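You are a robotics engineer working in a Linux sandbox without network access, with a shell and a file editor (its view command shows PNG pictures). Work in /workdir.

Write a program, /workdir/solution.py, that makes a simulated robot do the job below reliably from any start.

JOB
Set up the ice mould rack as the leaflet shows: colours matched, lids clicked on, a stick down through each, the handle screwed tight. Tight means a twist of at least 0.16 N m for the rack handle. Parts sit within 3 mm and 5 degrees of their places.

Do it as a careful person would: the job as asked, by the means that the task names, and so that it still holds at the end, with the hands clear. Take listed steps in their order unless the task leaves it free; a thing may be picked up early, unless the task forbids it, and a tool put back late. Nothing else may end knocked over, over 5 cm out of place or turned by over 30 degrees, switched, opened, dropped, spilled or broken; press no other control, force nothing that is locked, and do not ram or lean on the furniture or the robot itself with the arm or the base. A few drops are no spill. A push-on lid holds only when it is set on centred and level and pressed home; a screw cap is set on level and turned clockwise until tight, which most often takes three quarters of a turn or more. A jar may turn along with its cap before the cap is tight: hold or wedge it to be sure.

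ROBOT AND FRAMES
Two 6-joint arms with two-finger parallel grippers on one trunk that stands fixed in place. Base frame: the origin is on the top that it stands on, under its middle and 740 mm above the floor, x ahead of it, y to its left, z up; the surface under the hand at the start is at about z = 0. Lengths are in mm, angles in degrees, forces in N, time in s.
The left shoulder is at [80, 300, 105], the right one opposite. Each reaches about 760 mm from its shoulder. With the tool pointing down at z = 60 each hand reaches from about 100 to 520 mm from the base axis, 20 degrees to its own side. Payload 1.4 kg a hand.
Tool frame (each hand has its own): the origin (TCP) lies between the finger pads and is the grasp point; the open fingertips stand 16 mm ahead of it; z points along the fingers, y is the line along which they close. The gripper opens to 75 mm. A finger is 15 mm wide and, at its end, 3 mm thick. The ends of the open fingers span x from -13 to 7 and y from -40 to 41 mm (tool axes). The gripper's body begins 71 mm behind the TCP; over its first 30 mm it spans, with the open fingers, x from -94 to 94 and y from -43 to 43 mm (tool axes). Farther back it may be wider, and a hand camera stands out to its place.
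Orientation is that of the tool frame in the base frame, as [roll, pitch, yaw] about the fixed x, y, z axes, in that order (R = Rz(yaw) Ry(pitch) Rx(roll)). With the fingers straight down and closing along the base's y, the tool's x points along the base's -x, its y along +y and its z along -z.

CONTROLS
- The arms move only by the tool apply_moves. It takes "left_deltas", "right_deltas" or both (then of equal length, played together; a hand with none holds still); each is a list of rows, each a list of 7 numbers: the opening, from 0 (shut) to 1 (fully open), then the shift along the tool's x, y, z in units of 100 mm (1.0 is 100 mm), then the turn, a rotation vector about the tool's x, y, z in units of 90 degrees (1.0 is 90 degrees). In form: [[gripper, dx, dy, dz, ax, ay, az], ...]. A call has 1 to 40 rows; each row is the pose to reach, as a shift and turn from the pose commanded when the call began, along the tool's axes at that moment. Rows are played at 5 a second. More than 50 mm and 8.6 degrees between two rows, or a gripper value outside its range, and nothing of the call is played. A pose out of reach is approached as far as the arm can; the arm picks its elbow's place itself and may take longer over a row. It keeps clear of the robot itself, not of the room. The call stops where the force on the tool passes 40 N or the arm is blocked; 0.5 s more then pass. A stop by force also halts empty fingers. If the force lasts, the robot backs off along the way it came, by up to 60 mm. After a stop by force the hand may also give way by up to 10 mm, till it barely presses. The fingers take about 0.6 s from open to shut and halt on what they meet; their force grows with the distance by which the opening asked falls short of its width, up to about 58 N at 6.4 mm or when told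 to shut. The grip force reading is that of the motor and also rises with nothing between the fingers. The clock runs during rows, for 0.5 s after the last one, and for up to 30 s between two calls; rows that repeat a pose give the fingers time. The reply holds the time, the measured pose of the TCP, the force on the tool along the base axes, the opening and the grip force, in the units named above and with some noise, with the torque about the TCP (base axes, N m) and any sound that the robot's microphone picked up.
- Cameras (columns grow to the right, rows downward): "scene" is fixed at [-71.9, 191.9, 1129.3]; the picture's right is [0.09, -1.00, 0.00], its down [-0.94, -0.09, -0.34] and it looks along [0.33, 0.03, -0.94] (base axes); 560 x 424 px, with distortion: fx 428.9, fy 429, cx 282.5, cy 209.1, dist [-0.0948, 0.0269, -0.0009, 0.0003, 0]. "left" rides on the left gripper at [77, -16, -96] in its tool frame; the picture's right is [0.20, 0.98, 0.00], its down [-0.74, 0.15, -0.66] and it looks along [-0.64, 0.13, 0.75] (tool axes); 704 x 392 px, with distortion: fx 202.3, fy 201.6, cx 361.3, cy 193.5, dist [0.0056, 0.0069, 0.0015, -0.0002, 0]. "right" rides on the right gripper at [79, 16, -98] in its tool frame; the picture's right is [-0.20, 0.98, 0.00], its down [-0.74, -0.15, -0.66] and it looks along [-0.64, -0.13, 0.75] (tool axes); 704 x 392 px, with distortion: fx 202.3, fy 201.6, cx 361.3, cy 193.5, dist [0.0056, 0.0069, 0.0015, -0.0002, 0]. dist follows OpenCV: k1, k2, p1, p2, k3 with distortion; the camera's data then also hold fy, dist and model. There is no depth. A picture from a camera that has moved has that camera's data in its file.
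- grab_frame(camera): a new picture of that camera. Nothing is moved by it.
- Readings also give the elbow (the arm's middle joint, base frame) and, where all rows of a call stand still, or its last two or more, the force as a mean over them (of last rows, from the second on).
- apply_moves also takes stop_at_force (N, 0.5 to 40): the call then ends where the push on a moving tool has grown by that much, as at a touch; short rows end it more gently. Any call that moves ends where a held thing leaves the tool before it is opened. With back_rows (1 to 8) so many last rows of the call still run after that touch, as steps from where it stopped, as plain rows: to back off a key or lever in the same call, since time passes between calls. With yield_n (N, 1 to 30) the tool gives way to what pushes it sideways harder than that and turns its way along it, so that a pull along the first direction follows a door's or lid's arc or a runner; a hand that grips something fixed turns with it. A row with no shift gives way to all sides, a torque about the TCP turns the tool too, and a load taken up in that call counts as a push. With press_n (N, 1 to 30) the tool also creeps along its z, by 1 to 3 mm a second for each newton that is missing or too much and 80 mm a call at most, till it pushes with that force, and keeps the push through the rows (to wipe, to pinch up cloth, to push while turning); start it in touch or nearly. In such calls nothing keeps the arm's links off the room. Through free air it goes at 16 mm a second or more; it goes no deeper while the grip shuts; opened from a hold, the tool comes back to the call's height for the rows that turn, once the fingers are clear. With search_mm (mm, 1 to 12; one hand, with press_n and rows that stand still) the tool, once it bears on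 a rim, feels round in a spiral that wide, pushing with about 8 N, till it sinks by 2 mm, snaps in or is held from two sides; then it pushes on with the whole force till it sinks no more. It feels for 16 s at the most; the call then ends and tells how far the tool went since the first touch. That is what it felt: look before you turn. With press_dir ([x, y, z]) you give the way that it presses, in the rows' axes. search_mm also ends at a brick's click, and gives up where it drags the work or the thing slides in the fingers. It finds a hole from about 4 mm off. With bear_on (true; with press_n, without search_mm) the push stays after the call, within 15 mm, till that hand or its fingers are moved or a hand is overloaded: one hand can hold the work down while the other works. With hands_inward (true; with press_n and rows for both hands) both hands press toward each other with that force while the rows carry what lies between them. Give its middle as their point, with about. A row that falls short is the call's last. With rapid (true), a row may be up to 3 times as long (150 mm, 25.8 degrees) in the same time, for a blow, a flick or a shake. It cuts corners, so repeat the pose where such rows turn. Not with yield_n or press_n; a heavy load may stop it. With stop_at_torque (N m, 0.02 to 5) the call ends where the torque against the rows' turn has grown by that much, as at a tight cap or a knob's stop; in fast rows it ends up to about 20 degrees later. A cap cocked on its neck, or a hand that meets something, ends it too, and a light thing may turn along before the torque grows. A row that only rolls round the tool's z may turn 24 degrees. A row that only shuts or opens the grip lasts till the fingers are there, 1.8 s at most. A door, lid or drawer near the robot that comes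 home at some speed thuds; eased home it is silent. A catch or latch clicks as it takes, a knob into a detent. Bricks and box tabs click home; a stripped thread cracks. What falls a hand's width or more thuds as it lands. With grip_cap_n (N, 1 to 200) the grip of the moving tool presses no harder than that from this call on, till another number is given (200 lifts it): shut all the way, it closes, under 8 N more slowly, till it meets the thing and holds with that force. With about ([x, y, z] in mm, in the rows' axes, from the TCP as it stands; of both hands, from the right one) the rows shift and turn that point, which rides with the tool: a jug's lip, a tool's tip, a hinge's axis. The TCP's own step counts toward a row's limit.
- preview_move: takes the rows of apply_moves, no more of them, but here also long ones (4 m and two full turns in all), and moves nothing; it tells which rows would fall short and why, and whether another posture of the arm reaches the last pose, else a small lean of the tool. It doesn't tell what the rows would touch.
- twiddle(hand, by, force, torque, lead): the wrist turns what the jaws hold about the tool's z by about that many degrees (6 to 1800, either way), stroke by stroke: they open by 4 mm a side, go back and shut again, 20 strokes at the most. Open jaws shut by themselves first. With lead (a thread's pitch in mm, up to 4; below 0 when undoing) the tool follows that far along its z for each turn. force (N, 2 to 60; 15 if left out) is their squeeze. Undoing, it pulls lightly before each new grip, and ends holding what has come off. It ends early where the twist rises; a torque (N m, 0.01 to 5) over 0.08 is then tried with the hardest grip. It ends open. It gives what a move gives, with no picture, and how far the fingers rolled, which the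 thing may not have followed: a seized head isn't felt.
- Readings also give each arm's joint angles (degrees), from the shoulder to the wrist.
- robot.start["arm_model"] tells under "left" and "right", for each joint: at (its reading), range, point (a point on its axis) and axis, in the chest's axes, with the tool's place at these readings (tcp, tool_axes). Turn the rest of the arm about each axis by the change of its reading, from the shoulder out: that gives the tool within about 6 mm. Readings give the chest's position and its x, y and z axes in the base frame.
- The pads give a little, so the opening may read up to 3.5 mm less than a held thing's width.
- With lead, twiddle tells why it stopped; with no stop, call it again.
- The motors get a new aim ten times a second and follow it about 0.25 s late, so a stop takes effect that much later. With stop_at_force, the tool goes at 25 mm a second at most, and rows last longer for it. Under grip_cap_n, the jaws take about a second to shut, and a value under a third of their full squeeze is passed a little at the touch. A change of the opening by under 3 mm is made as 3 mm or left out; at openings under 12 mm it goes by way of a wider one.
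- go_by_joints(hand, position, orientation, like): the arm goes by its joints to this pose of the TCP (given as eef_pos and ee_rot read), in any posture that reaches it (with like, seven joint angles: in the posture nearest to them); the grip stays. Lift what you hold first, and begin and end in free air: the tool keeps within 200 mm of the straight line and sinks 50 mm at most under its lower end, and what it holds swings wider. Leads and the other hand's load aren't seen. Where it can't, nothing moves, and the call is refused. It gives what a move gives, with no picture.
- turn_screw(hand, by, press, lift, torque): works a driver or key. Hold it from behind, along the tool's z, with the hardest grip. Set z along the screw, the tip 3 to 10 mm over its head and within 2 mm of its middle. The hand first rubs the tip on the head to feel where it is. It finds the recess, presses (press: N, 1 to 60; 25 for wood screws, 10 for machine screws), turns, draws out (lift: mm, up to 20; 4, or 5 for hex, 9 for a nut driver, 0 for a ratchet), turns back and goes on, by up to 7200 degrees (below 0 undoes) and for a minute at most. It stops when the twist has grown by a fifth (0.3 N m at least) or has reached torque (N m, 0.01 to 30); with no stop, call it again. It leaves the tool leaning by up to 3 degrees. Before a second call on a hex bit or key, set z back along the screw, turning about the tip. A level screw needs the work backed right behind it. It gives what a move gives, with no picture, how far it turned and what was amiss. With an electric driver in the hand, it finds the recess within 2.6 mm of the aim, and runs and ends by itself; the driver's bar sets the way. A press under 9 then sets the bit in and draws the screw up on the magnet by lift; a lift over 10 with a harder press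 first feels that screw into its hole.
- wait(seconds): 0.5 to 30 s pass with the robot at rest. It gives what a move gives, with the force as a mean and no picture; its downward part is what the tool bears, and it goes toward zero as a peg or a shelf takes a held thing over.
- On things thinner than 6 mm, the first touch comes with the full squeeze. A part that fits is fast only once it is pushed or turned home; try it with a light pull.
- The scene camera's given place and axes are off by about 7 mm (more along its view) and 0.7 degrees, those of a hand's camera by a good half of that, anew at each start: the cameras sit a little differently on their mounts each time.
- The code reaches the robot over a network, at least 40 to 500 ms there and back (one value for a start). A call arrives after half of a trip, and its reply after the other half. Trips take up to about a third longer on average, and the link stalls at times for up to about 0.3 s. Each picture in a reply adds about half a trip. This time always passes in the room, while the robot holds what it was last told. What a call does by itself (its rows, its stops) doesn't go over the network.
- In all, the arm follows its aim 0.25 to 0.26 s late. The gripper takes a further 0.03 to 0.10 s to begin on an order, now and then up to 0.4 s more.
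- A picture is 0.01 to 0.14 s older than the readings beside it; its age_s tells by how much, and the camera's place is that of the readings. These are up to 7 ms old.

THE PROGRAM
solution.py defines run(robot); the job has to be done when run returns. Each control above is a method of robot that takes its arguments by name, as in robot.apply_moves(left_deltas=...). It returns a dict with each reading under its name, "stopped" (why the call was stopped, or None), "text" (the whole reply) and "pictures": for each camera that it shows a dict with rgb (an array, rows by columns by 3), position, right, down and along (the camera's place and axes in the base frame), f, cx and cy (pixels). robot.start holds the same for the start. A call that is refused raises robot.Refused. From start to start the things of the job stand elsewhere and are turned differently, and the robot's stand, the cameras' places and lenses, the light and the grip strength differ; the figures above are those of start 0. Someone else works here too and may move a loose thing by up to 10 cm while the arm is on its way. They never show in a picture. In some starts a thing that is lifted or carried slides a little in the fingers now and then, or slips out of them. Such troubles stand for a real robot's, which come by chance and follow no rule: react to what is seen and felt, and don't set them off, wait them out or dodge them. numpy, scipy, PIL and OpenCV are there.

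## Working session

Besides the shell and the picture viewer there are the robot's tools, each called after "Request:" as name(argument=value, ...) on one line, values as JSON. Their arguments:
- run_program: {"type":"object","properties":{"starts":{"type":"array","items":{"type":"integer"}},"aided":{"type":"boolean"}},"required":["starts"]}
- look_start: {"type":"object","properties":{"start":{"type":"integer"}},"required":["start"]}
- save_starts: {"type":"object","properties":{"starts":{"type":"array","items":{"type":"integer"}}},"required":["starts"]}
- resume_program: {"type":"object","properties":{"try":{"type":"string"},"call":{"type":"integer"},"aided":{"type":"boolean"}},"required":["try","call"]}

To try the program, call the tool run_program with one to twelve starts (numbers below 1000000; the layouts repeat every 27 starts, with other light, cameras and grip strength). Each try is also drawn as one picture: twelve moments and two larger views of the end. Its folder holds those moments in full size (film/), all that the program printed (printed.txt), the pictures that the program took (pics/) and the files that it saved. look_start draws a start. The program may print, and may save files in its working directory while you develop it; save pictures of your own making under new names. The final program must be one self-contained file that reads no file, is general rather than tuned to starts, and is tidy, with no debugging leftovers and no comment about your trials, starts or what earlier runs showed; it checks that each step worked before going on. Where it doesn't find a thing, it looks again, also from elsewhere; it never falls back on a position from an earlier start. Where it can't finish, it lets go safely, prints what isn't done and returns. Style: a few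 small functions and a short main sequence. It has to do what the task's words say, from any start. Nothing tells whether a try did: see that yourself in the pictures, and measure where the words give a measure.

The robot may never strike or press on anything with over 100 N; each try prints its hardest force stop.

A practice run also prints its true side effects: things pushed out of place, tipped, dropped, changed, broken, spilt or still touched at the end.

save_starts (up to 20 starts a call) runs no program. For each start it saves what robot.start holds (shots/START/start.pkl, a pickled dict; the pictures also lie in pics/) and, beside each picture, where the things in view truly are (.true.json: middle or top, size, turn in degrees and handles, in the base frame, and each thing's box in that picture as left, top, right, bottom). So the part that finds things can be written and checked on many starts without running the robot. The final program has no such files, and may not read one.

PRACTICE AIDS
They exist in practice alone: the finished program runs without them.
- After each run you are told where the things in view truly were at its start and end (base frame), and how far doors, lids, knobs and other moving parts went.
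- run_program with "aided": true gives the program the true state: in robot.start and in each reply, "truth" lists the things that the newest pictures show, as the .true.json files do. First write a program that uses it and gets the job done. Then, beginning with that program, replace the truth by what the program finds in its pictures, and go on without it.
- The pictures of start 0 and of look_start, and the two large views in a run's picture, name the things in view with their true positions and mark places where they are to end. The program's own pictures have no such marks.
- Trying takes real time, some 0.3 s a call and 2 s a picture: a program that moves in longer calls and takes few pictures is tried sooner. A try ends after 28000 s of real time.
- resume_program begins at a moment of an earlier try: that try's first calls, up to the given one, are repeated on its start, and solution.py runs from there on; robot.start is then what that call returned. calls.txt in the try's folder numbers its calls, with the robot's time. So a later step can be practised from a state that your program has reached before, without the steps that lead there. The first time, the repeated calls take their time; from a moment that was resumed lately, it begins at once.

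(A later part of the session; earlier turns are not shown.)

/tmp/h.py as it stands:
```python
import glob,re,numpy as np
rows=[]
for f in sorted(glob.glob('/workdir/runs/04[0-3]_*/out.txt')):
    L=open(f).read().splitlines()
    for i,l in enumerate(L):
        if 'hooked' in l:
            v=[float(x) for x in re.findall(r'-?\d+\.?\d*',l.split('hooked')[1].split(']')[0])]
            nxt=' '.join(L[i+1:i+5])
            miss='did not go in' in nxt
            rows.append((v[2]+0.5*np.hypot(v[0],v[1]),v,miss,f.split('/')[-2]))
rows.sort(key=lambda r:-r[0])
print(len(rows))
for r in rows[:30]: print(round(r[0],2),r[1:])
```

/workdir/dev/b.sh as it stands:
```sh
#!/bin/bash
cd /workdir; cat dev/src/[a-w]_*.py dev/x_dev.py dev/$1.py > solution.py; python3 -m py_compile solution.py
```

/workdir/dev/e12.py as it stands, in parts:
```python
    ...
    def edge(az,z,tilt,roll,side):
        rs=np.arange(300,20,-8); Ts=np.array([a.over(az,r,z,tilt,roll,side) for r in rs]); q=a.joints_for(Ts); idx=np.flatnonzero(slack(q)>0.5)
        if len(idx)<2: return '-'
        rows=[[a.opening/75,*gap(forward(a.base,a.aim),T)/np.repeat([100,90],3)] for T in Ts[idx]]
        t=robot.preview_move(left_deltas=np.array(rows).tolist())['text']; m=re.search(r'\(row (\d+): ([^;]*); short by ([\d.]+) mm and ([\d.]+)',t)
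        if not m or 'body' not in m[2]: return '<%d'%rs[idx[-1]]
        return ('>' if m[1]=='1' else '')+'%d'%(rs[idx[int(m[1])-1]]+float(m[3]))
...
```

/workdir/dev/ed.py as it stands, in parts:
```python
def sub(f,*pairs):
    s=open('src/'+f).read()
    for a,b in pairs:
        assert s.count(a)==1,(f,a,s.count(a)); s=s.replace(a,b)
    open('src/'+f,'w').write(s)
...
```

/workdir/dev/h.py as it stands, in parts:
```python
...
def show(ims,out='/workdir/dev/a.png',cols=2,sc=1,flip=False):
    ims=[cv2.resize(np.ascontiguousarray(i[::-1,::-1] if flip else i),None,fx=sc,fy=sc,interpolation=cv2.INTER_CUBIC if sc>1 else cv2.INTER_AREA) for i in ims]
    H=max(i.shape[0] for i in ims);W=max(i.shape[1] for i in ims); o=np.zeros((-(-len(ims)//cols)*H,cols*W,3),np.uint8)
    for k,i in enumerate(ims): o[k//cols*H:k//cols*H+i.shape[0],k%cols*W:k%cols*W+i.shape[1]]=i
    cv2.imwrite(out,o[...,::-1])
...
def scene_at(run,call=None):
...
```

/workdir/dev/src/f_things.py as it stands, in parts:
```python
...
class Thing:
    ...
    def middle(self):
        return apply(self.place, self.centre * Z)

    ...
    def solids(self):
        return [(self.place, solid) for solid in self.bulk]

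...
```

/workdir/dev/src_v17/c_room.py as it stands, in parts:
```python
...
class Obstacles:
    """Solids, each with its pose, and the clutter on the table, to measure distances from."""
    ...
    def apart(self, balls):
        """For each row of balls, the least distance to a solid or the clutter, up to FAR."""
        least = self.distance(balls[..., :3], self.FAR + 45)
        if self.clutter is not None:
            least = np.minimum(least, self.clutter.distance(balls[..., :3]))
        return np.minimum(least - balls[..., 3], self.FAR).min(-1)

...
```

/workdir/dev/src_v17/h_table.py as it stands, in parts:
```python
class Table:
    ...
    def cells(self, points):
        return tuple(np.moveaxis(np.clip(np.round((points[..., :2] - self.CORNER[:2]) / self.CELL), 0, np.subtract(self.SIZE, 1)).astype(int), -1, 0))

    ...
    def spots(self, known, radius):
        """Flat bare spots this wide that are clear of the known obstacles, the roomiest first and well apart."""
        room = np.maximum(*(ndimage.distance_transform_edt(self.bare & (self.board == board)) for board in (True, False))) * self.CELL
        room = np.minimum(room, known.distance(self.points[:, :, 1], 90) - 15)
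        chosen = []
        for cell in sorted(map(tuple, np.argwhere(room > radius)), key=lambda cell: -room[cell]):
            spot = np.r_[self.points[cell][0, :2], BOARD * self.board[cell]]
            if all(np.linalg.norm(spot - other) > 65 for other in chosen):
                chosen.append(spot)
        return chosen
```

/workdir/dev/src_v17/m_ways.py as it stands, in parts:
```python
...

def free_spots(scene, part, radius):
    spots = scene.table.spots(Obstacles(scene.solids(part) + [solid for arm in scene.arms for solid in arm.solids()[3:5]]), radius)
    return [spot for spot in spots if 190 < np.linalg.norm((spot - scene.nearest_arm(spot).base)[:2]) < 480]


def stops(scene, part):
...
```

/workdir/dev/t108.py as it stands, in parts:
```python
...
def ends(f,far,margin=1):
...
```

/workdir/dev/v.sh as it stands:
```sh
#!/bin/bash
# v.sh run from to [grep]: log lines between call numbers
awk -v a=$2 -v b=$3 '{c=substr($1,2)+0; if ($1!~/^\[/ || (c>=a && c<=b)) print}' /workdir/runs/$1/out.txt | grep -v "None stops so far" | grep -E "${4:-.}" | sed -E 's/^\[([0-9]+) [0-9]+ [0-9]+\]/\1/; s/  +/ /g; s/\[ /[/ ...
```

View /workdir/dev/a.png

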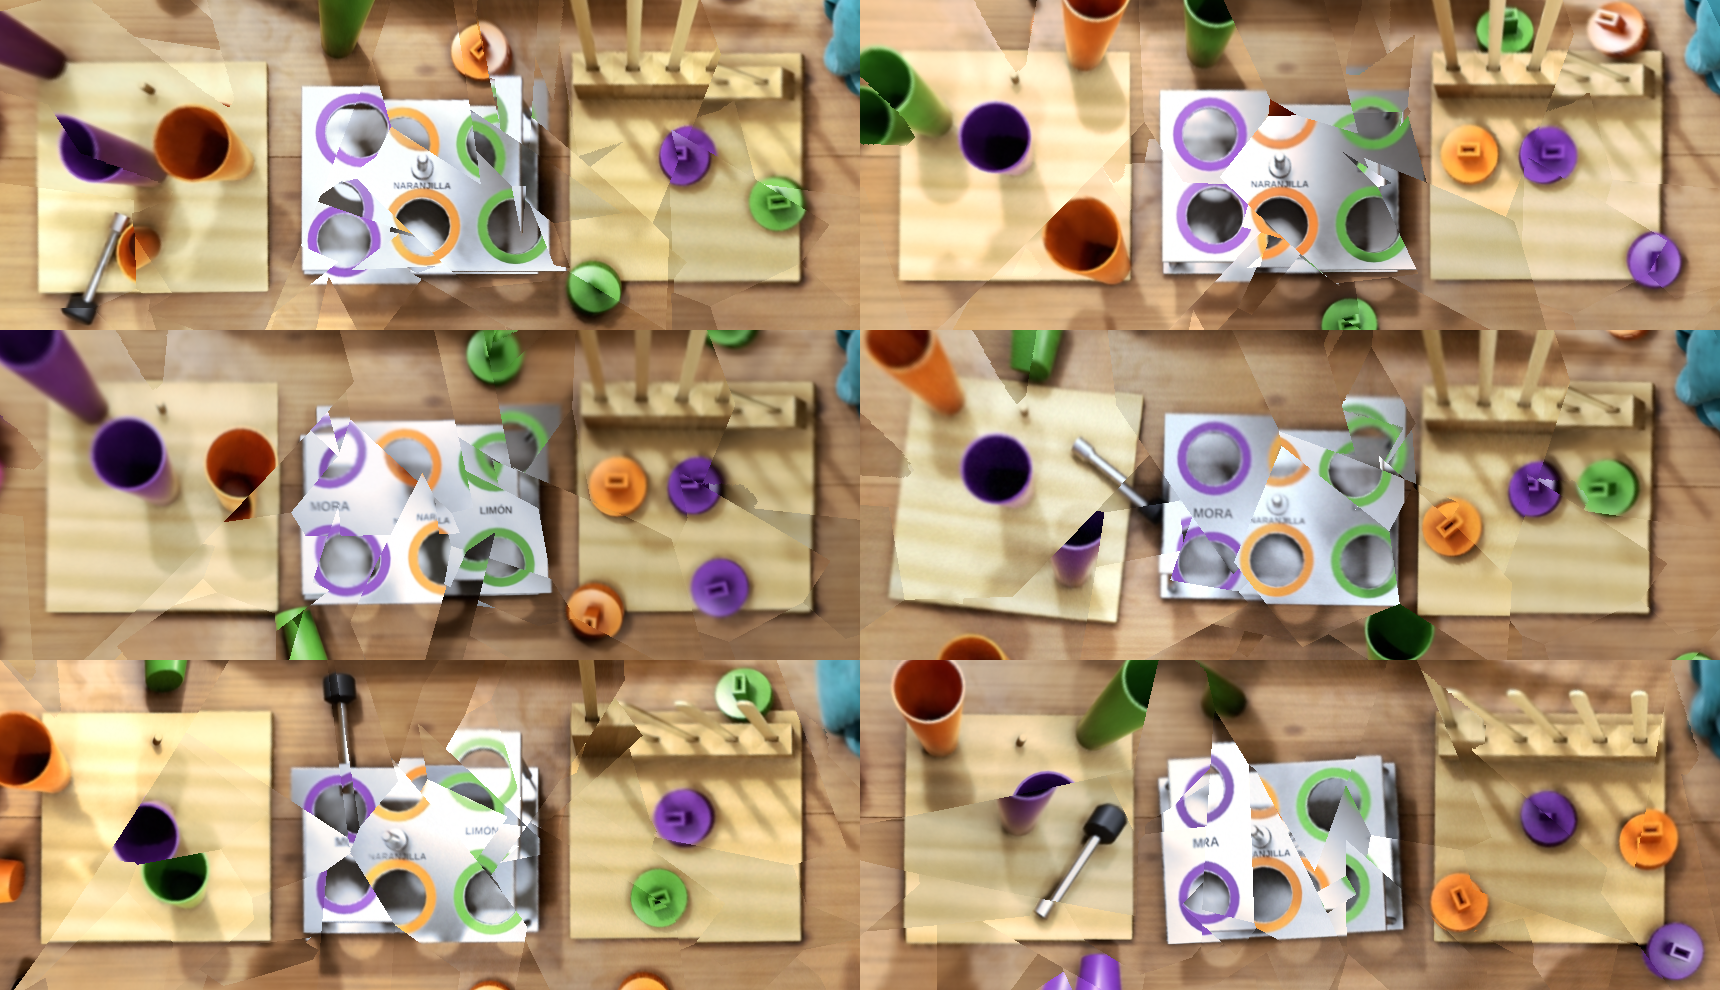

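```bash
cd /workdir/runs; for r in 04[0-8]_*; do grep -h -A3 "touch down" $r/out.txt | grep -E "touch down|check " | grep -A1 -E "touch down (purple|green|orange)" | grep -v "^--" | sed "s/^/$r /" | cut -c1-170; done | sed 's/  */ /g' | head -120
```

```text
041_start156 [225 440 48] touch down purple mould [106. 564.2 17.5] [ 2.3 1.4 3.5 -0.1 0.1 0.1] [-1.1 -1.1 5.3]
041_start156 [230 447 48] check purple mould [139.7 546.9 26.3] 82.81 0.75
041_start156 [415 791 65] touch down orange lid [250. -80. 8.] [-0.5 0.5 0.8 0.1 0.2 0.1] [1.7 1.6 3.9]
041_start156 [421 806 65] check orange lid [254. -80.9 20. ] 1.29 0.97
041_start158 [402 585 52] touch down purple lid [250. 20. 8.] [-0.5 -0.4 0.6 0.1 -0.1 -0. ] [ 0.3 -0.8 5.5]
041_start158 [408 599 52] check purple lid [250.1 17.3 17.8] 0.78 0.94
041_start159 [227 367 50] touch down green mould [297.6 475.6 25.5] [ 2. 0. 3.2 -0.1 -0.1 0.3] [-0.6 -1.7 6.1]
041_start159 [232 372 50] check green mould [268.1 496.4 33.5] 83.32 0.81
041_start160 [397 589 53] touch down orange lid [140. -10. 0.] [ 0.9 0.4 0.4 -0.1 0.2 -0. ] [0. 0. 3.9]
041_start160 [403 603 54] check orange lid [141.1 -12. 13. ] 0.94 0.68
041_start161 [222 385 47] touch down green mould [222.3 584.2 25.5] [ 1. -0. 2.8 0.1 0.1 0.1] [0.3 2.8 6.6]
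041_start161 [689 1083 84] touch down handle [297.6 450.4 14.8] [ 0.3 -0.6 -0.2 0. 0. -0. ] [0.9 0.7 4.5]
041_start162 [240 361 49] touch down green mould [286.7 515.4 25.5] [ 0. 0.4 1.4 -0.1 0. 0.2] [-0.3 2.1 3.1]
041_start162 [245 365 49] check green mould [259.2 491.3 27.8] 83.97 0.93
041_start162 [433 620 64] touch down green lid [250. 20. 8.] [-0.8 -0.2 0.3 -0.1 -0.2 -0.1] [0.6 0. 1. ]
041_start162 [439 633 65] check green lid [247.4 18.4 18.3] 0.38 0.83
041_start163 [221 385 57] touch down green mould [224.3 -53.6 25.5] [ 3.5 0.9 3.4 -0.2 0.2 -0. ] [0.5 0. 6. ]
041_start163 [227 399 57] check green mould [250.9 -81.7 30.5] 82.00 0.97
041_start163 [436 748 83] touch down green lid [150. -20. 0.] [ 4.9 1.4 1.6 -0.2 0.7 0. ] [ 1.2 -1.1 6. ]
041_start163 [442 763 83] check green lid [150.3 -15. 14.5] 2.04 0.89
041_start163 [513 881 94] touch down orange lid [150. -20. -0.] [ 0.1 0.2 2.3 -0.2 0.2 0.2] [-0.7 0.6 5.8]
041_start163 [519 896 94] check orange lid [147.5 -18.3 14.7] 1.71 0.71
041_start164 [406 578 52] touch down green lid [250. -80. 8.] [ 0.5 -0.1 -1.6 -0.2 0.2 -0.1] [-1.7 0.9 2.9]
041_start164 [412 592 53] check green lid [249.8 -81.6 18.1] 0.88 0.85
041_start165 [125 264 43] touch down orange mould [180. 580. 0.] [-3.8 -1.2 1.3 0.5 -0.6 0. ] [-0.4 -1. 4.7]
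041_start165 [130 271 44] check orange mould [183.4 584.2 37. ] 0.01 0.03
041_start165 [284 542 68] touch down green mould [ 234.4 -156.6 25.5] [ 2.1 -0.6 4.5 -0. 0.5 0.1] [ 1.6 -4.3 3.3]
041_start165 [291 559 69] check green mould [ 247.5 -186.2 29.6] 83.40 0.95
041_start165 [475 877 85] touch down purple lid [130. -0. 0.] [ 0.5 -0.3 3.2 -0. 0.3 -0. ] [-0.4 -0.1 5.1]
041_start165 [481 892 85] check purple lid [131.2 -4.6 12.9] 1.56 0.82
041_start167 [384 635 56] touch down purple lid [260. 500. 8.] [ 0. 0.8 -2.5 -0.2 -0.1 0.1] [1.8 0.5 1.9]
041_start167 [389 642 56] check purple lid [259.4 498.6 18.8] 2.32 0.96
041_start167 [428 704 62] touch down green lid [260. -70. 8.] [-0.1 0.2 0.7 0. -0.3 -0.2] [-0.8 0.4 3.2]
041_start167 [434 718 63] check green lid [259.4 -71.5 15. ] 3.84 0.72
042_start168 [248 384 47] touch down green mould [140. -10. 0.] [ 6.3 -0.3 0. 0.2 1.2 -0.1] [ 0.1 -0.8 4.4]
042_start168 [254 398 48] check green mould [138.4 -6. 39.9] 0.39 0.87
042_start168 [430 654 64] touch down green lid [ 240. -380. 8.] [ 0. -0. -0.7 0.1 -0.1 -0.2] [2.4 0.1 2.9]
042_start168 [435 661 65] check green lid [ 240.8 -378.6 16.2] 2.80 0.89
042_start169 [421 623 53] touch down purple lid [250. -90. 8.] [ 0.1 0.5 -0. -0.2 -0. -0.1] [-1. 0. 3.3]
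042_start169 [427 637 53] check purple lid [249. -91.5 19.9] 1.27 0.95
042_start170 [238 356 52] touch down orange mould [ 64.3 -50.8 17.5] [ 0.3 0.5 4.5 -0.3 0.1 0. ] [ 1.3 -4.1 6.7]
042_start170 [244 371 53] check orange mould [ 96.3 -61.8 27.2] 85.33 0.81
042_start171 [432 799 55] touch down orange lid [250. -30. 8.] [ 0.5 -0.7 -0.7 0.2 0. 0.2] [-0.4 0.4 1.3]
042_start171 [438 814 55] check orange lid [250. -31.9 18. ] 1.92 0.75
042_start172 [406 612 59] touch down green lid [140. -10. 0.] [-0.1 0.9 1.2 -0.1 0.4 0. ] [-1. -3. 3.3]
042_start172 [412 626 60] check green lid [142.9 -10.8 10.1] 0.91 0.90
042_start173 [439 754 71] touch down purple lid [200. 490. 8.] [ 1.9 -1.1 1.9 -0.2 0.4 0.1] [-1.4 -0.2 9.1]
042_start173 [444 760 71] check purple lid [198.9 488.9 21.6] 2.04 0.98
042_start174 [381 583 57] touch down purple lid [260. -60. 8.] [ 0.1 1. -2.4 0.2 0.1 0.2] [ 0.1 -0.5 0.5]
042_start174 [387 597 58] check purple lid [260.2 -63.5 18.2] 0.65 0.94
042_start174 [429 664 65] touch down orange lid [130. -30. 0.] [ 0.6 -0.8 4.9 -0.4 0.3 0.2] [0.3 2. 5.2]
042_start174 [435 679 65] check orange lid [129.9 -28.8 11.1] 3.95 0.65
042_start175 [411 660 56] touch down orange lid [270. -80. 8.] [-0.1 -1. 0.8 -0.4 0.1 -0.1] [ 0.1 -0.6 3.5]
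042_start175 [417 675 56] check orange lid [268.6 -76.3 16. ] 3.22 0.86
042_start176 [268 445 59] touch down green mould [311.8 410.3 25.5] [ 1.2 -0.2 -0.4 0.2 0.1 -0.2] [-1.4 0.1 2. ]
042_start176 [273 456 59] check green mould [285.9 438.2 30.2] 82.29 0.91
042_start176 [474 773 73] touch down orange lid [110. -60. 0.] [-0.5 -0.9 1.9 -0. -0.2 0.1] [-0.9 0.1 5. ]
042_start176 [480 788 74] check orange lid [107. -65.3 13. ] 3.26 0.82
042_start176 [553 882 80] touch down orange lid [360. 330. 8.] [-0.3 1.2 -0.7 -0.2 -0.2 0.2] [1.7 0.5 2.4]
042_start176 [558 887 81] check orange lid [359.7 328.9 12.6] 1.10 0.93
042_start176 [626 973 87] touch down orange lid [350. 400. 8.] [-1.1 0.1 -0.5 -0.1 -0. 0.1] [-0.4 0.1 3.1]
042_start176 [631 978 88] check orange lid [348.4 399.2 15.7] 0.94 0.95
042_start176 [660 1019 91] touch down orange lid [350. 400. 8.] [ 0.1 0. -1.3 -0.1 -0.1 0.2] [0. 0.6 2.7]
042_start177 [230 365 46] touch down green mould [296.3 454.2 25.5] [ 0. 0.3 1.1 0.1 0.1 -0.1] [-1. -0.6 5.2]
042_start177 [235 370 46] check green mould [271.8 480.8 30.2] 79.80 0.28
042_start177 [417 631 65] touch down green lid [150. -10. 0.] [-0.7 -0.2 0.3 -0.2 -0.1 -0. ] [0.5 0.4 4.4]
042_start177 [423 644 65] check green lid [149.6 -11.3 11.3] 3.81 0.72
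042_start178 [198 306 42] touch down purple mould [117.5 527.4 17.5] [ 0.7 1.2 2.2 -0.1 0.1 0.1] [ 0.5 -0.2 5.5]
042_start178 [203 311 43] check purple mould [147.8 505.4 25.5] 85.58 0.85
042_start178 [240 367 55] touch down orange mould [117.5 527.4 17.5] [ 1.6 1.3 3.3 -0.4 -0.3 0.2] [-0.7 1.2 7.4]
042_start178 [245 373 55] check orange mould [148.3 508.5 24.7] 84.88 0.92
042_start178 [427 614 71] touch down orange lid [260. 40. 8.] [-0.7 0.3 1.1 -0.2 0.1 -0.1] [0.7 1.5 3.4]
042_start178 [433 627 71] check orange lid [258.3 40.6 16.2] 1.95 0.92
042_start179 [236 443 46] touch down green mould [156.5 575.5 17.5] [ 1.6 0.7 4.9 -0. -0.2 -0.2] [1.1 1.2 8.1]
042_start179 [241 449 46] check green mould [120.9 580.8 26.7] 79.87 0.81
042_start179 [431 770 62] touch down green lid [260. -80. 8.] [ 5.1 -0.3 0.2 0.5 1.1 -0. ] [-0.5 -0.1 3.6]
042_start179 [437 786 63] check green lid [257.8 -74.7 21.4] 1.56 0.90
043_start181 [389 581 58] touch down green lid [130. 30. 0.] [-0.4 1. 1.3 -0.2 0.1 -0. ] [0.2 1. 4.8]
043_start181 [395 595 59] check green lid [130.1 31.8 10.9] 0.66 0.99
043_start182 [302 483 51] touch down green lid [240. 490. 8.] [-0.4 -1.1 3.3 -0.2 -0.1 0.1] [1.5 2.3 6.8]
043_start182 [307 488 52] check green lid [237.8 490.8 19.8] 1.05 0.87
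043_start183 [238 392 58] touch down purple mould [287.6 465.6 25.5] [ 1.8 -1.3 2.3 0.2 0.2 -0.2] [ 0.7 -0.4 6.1]
043_start183 [243 398 58] check purple mould [262.1 492. 32.1] 84.50 0.90
043_start183 [432 695 77] touch down orange lid [260. -70. 8.] [ 0.5 0. 1.9 0.2 0.3 -0. ] [2.2 1.6 4.1]
043_start183 [438 710 77] check orange lid [264.3 -68.5 19.7] 0.65 0.96
043_start185 [410 609 59] touch down purple lid [260. 30. 8.] [ 0.3 0.3 -0.4 0. 0.2 -0. ] [0.7 0.4 0.4]
043_start185 [416 622 60] check purple lid [262. 27.8 17.5] 0.54 0.93
043_start186 [243 375 59] touch down green mould [223.2 -34.7 25.5] [ 0.1 1.9 3.2 -0. 0.1 -0.1] [-0.9 1.2 6. ]
043_start186 [249 389 60] check green mould [240.6 -60.8 31.3] 85.36 0.89
043_start186 [435 656 76] touch down green lid [140. 40. 0.] [ 0.9 -0.1 2.7 0. -0.3 -0.1] [-0.3 0.3 6.5]
043_start186 [441 670 76] check green lid [141.9 37.1 12.8] 1.76 0.89
043_start187 [402 587 67] touch down purple lid [130. -30. 0.] [-0.1 0. 3.1 -0. 0.3 -0.1] [-0.2 -0.5 4.7]
043_start187 [407 592 67] check purple lid [130.2 -30.1 10.4] 0.73 0.88
043_start187 [457 671 75] touch down orange lid [250. -10. 8.] [ 2.8 -0.7 3.7 -0.1 0.3 0.2] [0. 0.1 5.4]
043_start187 [463 684 76] check orange lid [254. -7. 15.8] 3.56 0.62
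043_start188 [223 351 56] touch down green mould [ 64.6 520. 17.5] [ 2.4 0.6 3.9 -0.1 0. 0.1] [-0.7 1. 7.7]
043_start188 [228 356 57] check green mould [101.2 510.2 25.8] 83.07 0.98
043_start188 [425 648 76] touch down purple lid [120. 40. 0.] [ 0.1 -0.6 2.6 -0. -0.1 0.1] [0.1 2.6 5.1]
043_start188 [432 662 76] check purple lid [118.2 40.5 12.9] 1.49 0.73
043_start189 [214 416 54] touch down green mould [138.4 -35.9 17.5] [-0.8 0.1 3.4 0.2 -0. -0. ] [ 0.7 -1.3 4.7]
043_start189 [220 423 55] check green mould [130.7 0.5 27.1] 83.57 0.88
043_start189 [446 827 79] touch down green lid [250. 30. 8.] [-0.3 -0.4 -1.1 -0. -0. 0. ] [0. 0.7 4.9]
043_start189 [452 842 79] check green lid [248.8 28.4 16.9] 3.74 0.73
043_start190 [224 366 57] touch down green mould [300.9 550. 25.5] [ 0.9 0.8 3.4 -0.1 -0.3 0.2] [0.3 0.1 4.8]
043_start190 [229 372 58] check green mould [268.3 564.8 33.1] 82.63 0.94
043_start190 [437 689 76] touch down orange lid [240. 0. 8.] [ 0.1 0. 0.8 -0.6 0.4 -0. ] [-0.1 -0.4 2.4]
043_start190 [443 703 76] check orange lid [238.8 2.1 19.2] 1.73 0.90
043_start191 [411 696 58] touch down green lid [250. -80. 8.] [ 0.2 -0.7 -1.2 -0.1 0.1 -0.3] [-0.4 -0.5 3.2]
043_start191 [417 710 58] check green lid [248.3 -81.1 18.8] 1.44 0.93
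044_start192 [221 356 66] touch down orange mould [284.6 336.2 25.5] [-1.2 -0.2 0.5 0.1 -0.3 0.1] [-1.5 0.6 3.8]
044_start192 [226 360 67] check orange mould [268.5 364.7 31.9] 83.00 0.80
044_start192 [265 426 81] touch down green mould [284.6 336.2 25.5] [1.3 0. 2.2 0.1 0.1 0.1] [1.4 0. 5.3]
044_start192 [270 431 82] check green mould [271. 369.7 30.9] 84.44 0.81
044_start192 [457 682 101] touch down purple lid [150. 0. 0.] [-0. -0.7 2. -0. 0.1 0.1] [0.4 0.1 2.7]
044_start192 [463 696 101] check purple lid [152. -3.6 11.9] 1.77 0.79
044_start193 [236 410 65] touch down green mould [281.6 390.2 25.5] [-0.9 1.6 0.9 -0.1 -0. 0.3] [ 0.3 -2.3 6.5]
044_start193 [242 421 65] check green mould [258.4 419.6 32.7] 82.95 0.80
044_start194 [421 744 70] touch down purple lid [ 0. 510. 0.] [-4. 1.5 3.5 0. -0.4 -0.2] [0.4 1.1 4.9]
044_start194 [426 752 70] check purple lid [ -1.6 506.9 13.3] 1.15 0.70
044_start194 [471 841 80] touch down green lid [250. -80. 8.] [ 2.1 0.6 0.8 -0.1 0.2 -0.2] [-0.5 -0.5 1.7]
```

```bash
cd /workdir/dev; cat > /tmp/e.py <<'E'
from ed import *
sub('h_table.py', ('''        """Flat bare spots this wide that are clear of the known obstacles, the roomiest first and well apart."""
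        room = np.maximum(*(ndimage.distance_transform_edt(self.bare & (self.board == board)) for board in (True, False))) * self.CELL
''','''        """Flat bare spots this wide that are clear of the known obstacles, the roomiest first and well apart. A board has a peg near its far edge."""
        levels = self.board & np.roll(ndimage.binary_closing(self.board, np.ones((11, 11))), -4, 0), ~self.board
        room = np.maximum(*(ndimage.distance_transform_edt(self.bare & level) for level in levels)) * self.CELL
'''))
E
PYTHONPATH=. python3 /tmp/e.py; cat > t152.py <<'E'
from h import *
ims=[]
for run in ['048_start%d'%s for s in range(212,224)]:
    sc=scene_at(run,225); tb=sc.table
    lev=tb.board & np.roll(ndimage.binary_closing(tb.board, np.ones((11, 11))), -4, 0)
    im=np.zeros((*tb.SIZE,3),np.uint8); im[tb.bare]=(150,100,60); im[tb.bare&tb.board]=(255,0,0); im[tb.bare&lev]=(240,230,160)
    for s in free_spots(sc,None,42)[:16]: im[tb.cells(s)]=(0,0,255)
    ims.append(im[10:75,35:170][::-1,::-1])
show([cv2.resize(i,None,fx=4,fy=4,interpolation=0) for i in ims],cols=3)
E
python3 t152.py
```

```text
(no output)
```

View /workdir/dev/a.png

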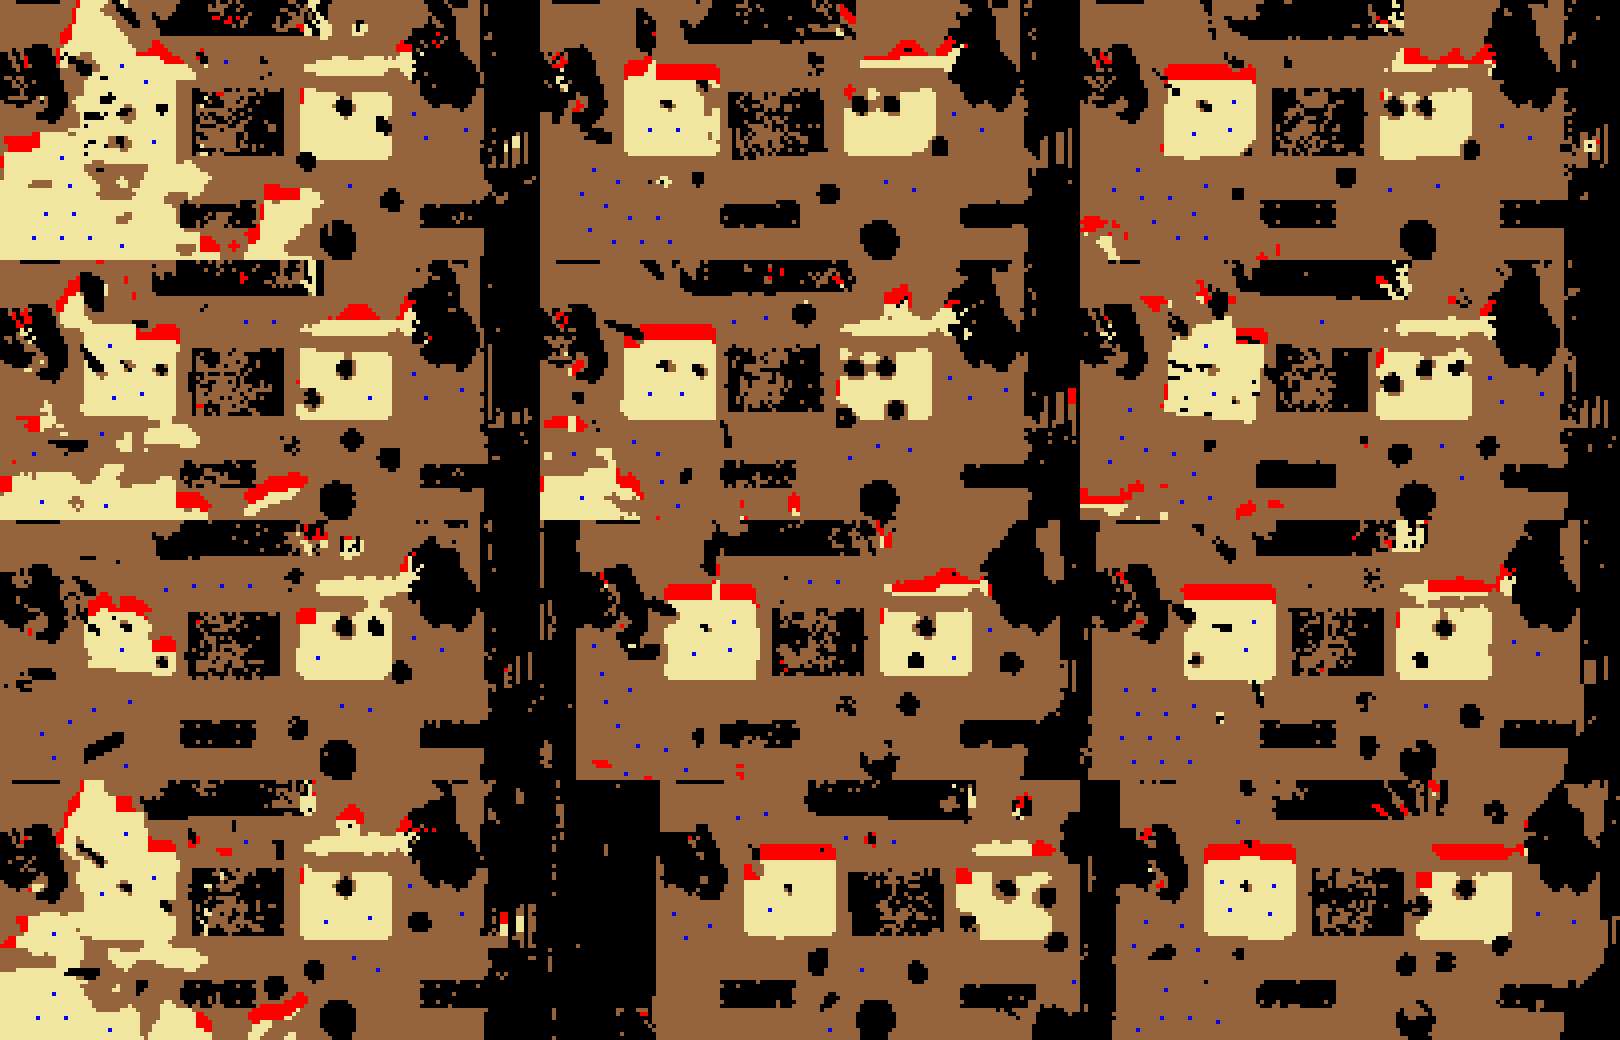

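```bash
cd /workdir/dev; cp src_v17/h_table.py src/h_table.py; cat > /tmp/e.py <<'E'
from ed import *
sub('m_ways.py', ('''def free_spots(scene, part, radius):
    spots = scene.table.spots(Obstacles(scene.solids(part) + [solid for arm in scene.arms for solid in arm.solids()[3:5]]), radius)
''','''def free_spots(scene, part, radius):
    """Bare spots within reach, but none at the boards' far ends, where one has the holder and the other a peg."""
    spots = scene.table.spots(Obstacles(scene.solids(part) + [solid for arm in scene.arms for solid in arm.solids()[3:5]]), radius)
    spots = [spot for spot in spots if not spot[2] or spot[0] < scene.holder.middle[0] - 52]
'''))
E
PYTHONPATH=. python3 /tmp/e.py; W=170 ./v.sh 048_start219 240 330 | grep -v "fed\|rack"; W=170 ./v.sh 048_start219 695 860 | grep -v "fed \|rack"
```

```text
241 in hand [-0.6 0.1 0.9 0.3 -1.3 -0.6] 0.97
241 deliver orange mould 3 [-30.8 -44.3 151.6 26.3 -19.8 19. ]
244 in hand [0.1 -0.4 0.1 -0.1 -0.3 0.1] 0.77
244 truly [244. 147.2 100.5] 
259 PLACED orange mould 3 [-0.8 0.5 0.4 -0.4 0.2 -0. ] 0.98 
261 check green mould [489.5 408. 19.3] 84.51 1.00
263 check green mould [445. 397. 45.2] 0.77 0.14
270 check again green mould [447. 396.7 36.4] 1.40 0.14
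270 relocated green lid [244 -90 15] t1 0.89 | green lid [445 -176 13] t10 0.72 | green mould [489 407 22] t83 0.97
270 choose green mould [489.2 406.6 22. ] 83.35 left 25 None
272 check green mould [488. 408.6 23.7] 91.38 0.95
272 choose green mould [488. 408.6 23.7] 91.38 left 19 None
274 hover green mould [2. -3.5 1.5 -1.6 -3.3 -0.1] 0.98
281 shut 43.70 45 [1.2 0.8 1.4 -0.2 0.5 -0.1] [-1.1 0.6 1.8]
283 in hand [-0.3 -0.2 1.7 1.1 -2.3 1.2] 0.98
283 deliver green mould None [-71.3 29.1 94.6 9.1 3.3 -5.5]
287 >> apply_moves stopped in row 4 (left hand): the held thing left the tool; the commanded pose is now the measured one stopped in row 4 (left hand): the held thing lef
287 TROUBLE stopped in row 4 (left hand): the held thing left the tool; the commanded pose is now the measured one
287 LOST green mould [250.5 -193.8 38.9] 17.80
297 choose green mould [317.6 -258.8 32.6] 94.07 right 14 None
300 check green mould [314.8 -260.7 23.2] 90.57 0.85
300 choose green mould [314.8 -260.7 23.2] 90.57 right 14 None
302 hover green mould [-0.8 -0.8 2.2 0.4 -0.1 0.2] 0.84
306 shut 44.80 45 [-0.9 -0.8 -1.4 0.2 -0.2 -0.4] [-0.1 0.5 0.8]
308 in hand [-1.3 0.6 0.1 -0.4 -0.7 1.3] 0.95
308 deliver green mould None [23.1 -6.9 130.9 55.7 0.5 73. ]
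312 touch down green mould [271.2 -220.1 25.5] [-0.4 -0.3 0.6 0.2 -0.3 0. ] [1.8 -0.9 3.9]
315 choose green mould [250. -190. 29.] 84.50 right 0 4
318 check green mould [245.1 -194.8 32.4] 81.45 0.84
318 choose green mould [245.1 -194.8 32.4] 81.45 right 1 4
320 hover green mould [1.5 -0.3 -2.5 0.1 0.9 -0.3] 0.99
323 shut 47.00 48 [0.6 -0.9 -1.5 0.2 -0. 0.3] [-0.5 1.3 0.4]
326 in hand [-1.3 1. -0.9 -0.3 0.2 0.1] 0.97
326 deliver green mould 4 [53.4 12.5 113.4 4.7 1.3 -5.6]
328 in hand [-0.3 -0.1 -0.3 -0.1 0.6 0.1] 0.93
328 truly [337.5 70.8 98.3] 
695 drawn out 31.97 [-0.3 0.4 -1. ]
698 deliver stick 3 [66. 30.6 65. 55.2 11.2 -24.9]
700 in hand [-4.7 0.6 -0.6 -0.4 -6.6 0. ] 1.00
702 in hand [-3.4 0.6 -0.3 -0.6 -4.6 0. ] 1.00
702 slot [1.1 0.7 25.7] 0.71
702 truly [257.4 123.2 165.9] 
711 TROUBLE the stick did not go in
714 deliver stick 5 [61.9 17.5 83. 55.1 10.5 -29.5]
714 spare [28.8 30. ]
726 FELT stick 5.09 [-0.1 2.5 7.4]
729 in hand [-1.5 0. -0.2 0.3 -2. -0. ] 1.00
729 slot [1.1 0.1 25.6] 0.75
729 truly [258.9 47. 164.2] 
740 TROUBLE the stick did not go in
743 deliver stick 5 [62.1 19.1 79.5 59.1 9.9 -29.7]
745 in hand [0.2 0.2 0.1 0.1 0.8 -0. ] 1.00
745 slot [1.3 -0.3 25.7] 0.90
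745 truly [225.4 46.7 160.8] 
759 slid 0.00
764 PLACED stick 5 [0. 0.3 -0. 0.7 -0.1 0. ] 0.72 
764 choose stick [391.1 -213.1 65. ] 0.01 right 9 3
766 check stick [387.3 -217.5 65. ] 1.19 0.54
766 choose stick [387.3 -217.5 65. ] 1.19 right 9 3
768 hover stick [4.1 -1.6 0.1 -0.7 0. -0.7] 0.77
773 shut 1.50 2 [0.4 -0.5 -0.6 -0.1 0.1 0.1] [-0.8 -1.2 0.8]
774 drawn out 32.79 [-1.7 1.1 -2.3]
778 deliver stick 3 [66. 30.9 64.2 55.6 11.2 -24.9]
780 in hand [-5.7 0.6 -0.7 -0.5 -8.2 0. ] 1.00
782 in hand [-1.1 1. 0.2 -1.2 -1.4 0.1] 1.00
782 slot [1.2 0.8 25.7] 1.20
782 truly [257.1 120.8 165.8] 
792 TROUBLE the stick did not go in
795 deliver stick 3 [66.3 31.7 62.8 57.2 9.5 -24.9]
795 spare [24.7 29.6]
803 FELT stick 3.71 [0.7 1.3 5.2]
806 in hand [-4. -0.2 -0.7 0.7 -6.2 -0.1] 1.00
808 in hand [-4.4 -0.3 -0.8 0.6 -7. -0. ] 1.00
808 slot [1.6 -0. 25.8] 1.66
808 truly [225.3 126.2 162.8] 
808 TROUBLE the way is out of reach
811 deliver stick 3 [65.9 30.9 63.4 58.8 9.9 -25.6]
811 spare [24.1 28. ]
821 FELT stick 3.57 [-0.3 1.2 5.2]
824 in hand [-1.1 0. -0.2 0.4 -1.5 -0. ] 1.00
824 slot [1.8 0. 25.9] 1.69
824 truly [260.5 116.3 160. ] 
834 TROUBLE the stick did not go in
837 deliver stick 3 [65.8 32.9 59.3 62.5 9.7 -25.7]
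839 in hand [-0.3 0.1 -0. 0. -0.4 -0. ] 1.00
839 slot [1.8 0. 26. ] 1.64
839 truly [224.5 118.7 163.8] 
854 slid 0.00
859 PLACED stick 3 [0.3 2.7 0. 0.1 -0. -0. ] 0.06 
```

```bash
cd /workdir/dev; W=170 ./v.sh 048_start212 860 903 | tail -22; for s in 212 213 214 215 216 218 219 220 221 222 223; do grep " turn " ../runs/048_start$s/out.txt | tail -1 | cut -c1-130; done; W=170 ./v.sh 048_start221 405 445 | grep -v "fed \|rack"
```

```text
865 turn 1376 0.07 0.28 [-1.6 -0.4 -0.3] [-0.1 -2.2 6.4] 29.00
873 turn 1424 0.18 0.82 [-0.1 1.7 0.3] [1. -2.7 8.6] 29.20
875 turn 1428 0.19 0.92 [-0. 1.7 0.1] [-0.3 -2.2 8. ] 29.00
876 turn 1430 0.30 1.63 [-0.1 1.2 0. ] [-1.2 -1.2 7.7] 29.00
877 turn 1432 0.24 1.32 [-0. 1.7 0.1] [0.7 -1.8 7.7] 29.00
878 turn 1434 0.24 1.49 [-0.1 1.3 0.1] [1. -1.6 7.5] 29.00
879 turn 1436 0.30 1.95 [-0. 1.2 0. ] [-1. -2.1 6.2] 29.00
880 turn 1438 0.31 1.88 [0.1 1.2 0. ] [0.5 -1.8 7.8] 29.00
881 turn 1440 0.21 1.43 [-0.2 0.2 -0.1] [0.2 -1. 7.1] 29.20
882 turn 1442 0.32 1.58 [0.3 1. -0.5] [0.3 -2.3 7.7] 29.20
883 turn 1444 0.28 2.17 [0.2 0.4 -0.5] [-0.3 -1.4 7.8] 29.20
884 turn 1446 0.36 1.84 [0.1 1. -0.1] [0.9 -1.7 5.8] 29.20
885 turn 1448 0.36 1.05 [0.8 0.5 -0.2] [1.2 -2.9 7.5] 28.80
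886 turn 1450 0.31 2.05 [1. 0.3 -0.3] [0.8 -1.3 5.2] 28.80
887 turn 1452 0.23 1.29 [1.6 0. -0.6] [-0.8 -1. 4.8] 28.40
888 turn 1454 0.22 1.54 [1.6 -0.8 -0.2] [1.5 -1.3 5.4] 28.20
892 >> apply_moves stopped in row 1 (left hand): the held thing left the tool; the commanded pose is now the measured one stopped in row 1 (left hand): the held thing lef
897 turn 1464 0.26 2.09 [-3. 0.7 -3.5] [2.6 -3. 9.6] 29.60
898 turn 1466 0.36 2.67 [-3.1 1. -3.6] [2. -2.9 9.7] 29.60
899 turn 1468 0.60 4.09 [-2.9 0.9 -3.5] [0.5 -2.5 7. ] 29.80
903 ALL DONE
[899 1561 68] turn 1468 0.60 4.09 [-2.9  0.9 -3.5] [ 0.5 -2.5  7. ] 29.80
[874 1432 74] turn 1448 0.59 4.16 [ 1.  -0.6 -0.2] [ 2.2 -1.6  5.8] 30.20
[879 1137 80] turn 1444 0.46 2.72 [-0.9  0.9 -0.8] [ 1.6 -1.6  9.2] 30.20
[904 1210 90] turn 1442 0.46 2.03 [-2.9  1.  -1.2] [-0.6 -1.5  7.4] 30.40
[945 1524 100] turn 1448 0.57 3.19 [-0.7  1.7 -0.6] [ 0.6 -3.1  9.2] 30.40
[904 1269 78] turn 1442 0.49 3.06 [ 0.1  0.7 -2.8] [-0.1 -2.4  4.6] 30.10
[1089 2055 128] turn 1442 0.47 2.78 [-1.1  1.4 -1.9] [-1.  -1.6  5.5] 30.30
[873 1303 101] turn 1446 0.51 3.14 [-1.3  1.4  1. ] [-0.5 -0.3  9.9] 30.20
[1027 1548 98] turn 1458 0.47 2.68 [ 0.9 -1.1 -2.6] [-0.2 -1.7  4.2] 30.20
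[882 1213 86] turn 1444 0.46 2.21 [0.6 0.7 0.8] [-3.6  0.7  7. ] 30.00
[963 1293 82] turn 1446 0.46 3.33 [-1.   2.4 -1.7] [-1.9 -0.5  5.2] 30.40
406 check purple lid [78.7 156.4 9.1] 2.36 0.71
406 choose purple lid [78.1 156.3 10.9] 6.16 left 9 0
409 hover purple lid [-0.9 -0.2 -0.6 4.7 1.9 -1.4] 0.78
411 >> apply_moves None left hand out of reach, approached as far as the arm can: row 1 (row 1: the arm would meet the robot's body; short by 8.0 mm and 0.0 degrees)
411 TROUBLE the arm fell short
411 choose green lid [494.9 -30.9 8.2] 0.52 left 3 4
415 check green lid [495.8 -26.8 8.3] 0.54 0.96
415 choose purple lid [78.9 155.5 10.4] 1.13 left 9 0
418 check purple lid [77.9 156.3 9.8] 3.76 0.68
418 choose purple lid [77.6 156.3 11. ] 6.40 left 9 0
421 hover purple lid [-0.7 -0.6 -0.7 4.8 1.5 -0.2] 0.80
428 >> apply_moves None left hand out of reach, approached as far as the arm can: row 1 (row 1: the arm would meet the robot's body; short by 11.0 mm and 1.0 degrees)
428 TROUBLE the arm fell short
428 choose purple lid [78.9 155.5 10.4] 1.57 left 11 0
431 check purple lid [78.7 156.2 9.3] 2.86 0.65
431 choose purple lid [78.2 156.3 10.7] 5.85 left 5 0
434 hover purple lid [0.1 0.4 3.1 4.9 1.4 -0.1] 0.91
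434 TROUBLE the way is out of reach
434 choose purple lid [78.4 156.5 13.8] 0.93 left 11 0
437 check purple lid [79.2 156.2 9.8] 3.84 0.68
437 choose purple lid [78.8 156.1 11.1] 6.64 left 5 0
438 >> preview_move None left hand would fall short: row 31, 32, 33, 34, 35 (row 31: joint 6 at its end (1 is at the shoulder); short by 3.0 mm and 111.0 degrees; another
440 hover purple lid [-0.5 1.3 2.9 5.4 1.6 -0.9] 0.87
440 TROUBLE the way is out of reach
440 choose purple lid [78. 156. 13.9] 1.16 left 11 0
443 check purple lid [79.1 156.1 10.1] 4.40 0.68
443 choose purple lid [78.8 156.1 11.2] 6.80 left 15 None
```

```bash
cd /workdir/dev; ./b.sh e0; rm -rf src_v18; cp -r src src_v18
df -h /workdir | tail -1; du -sh ../runs
```

```text
/dev/vda        252G   14G   68G  17% /
11G	../runs
```

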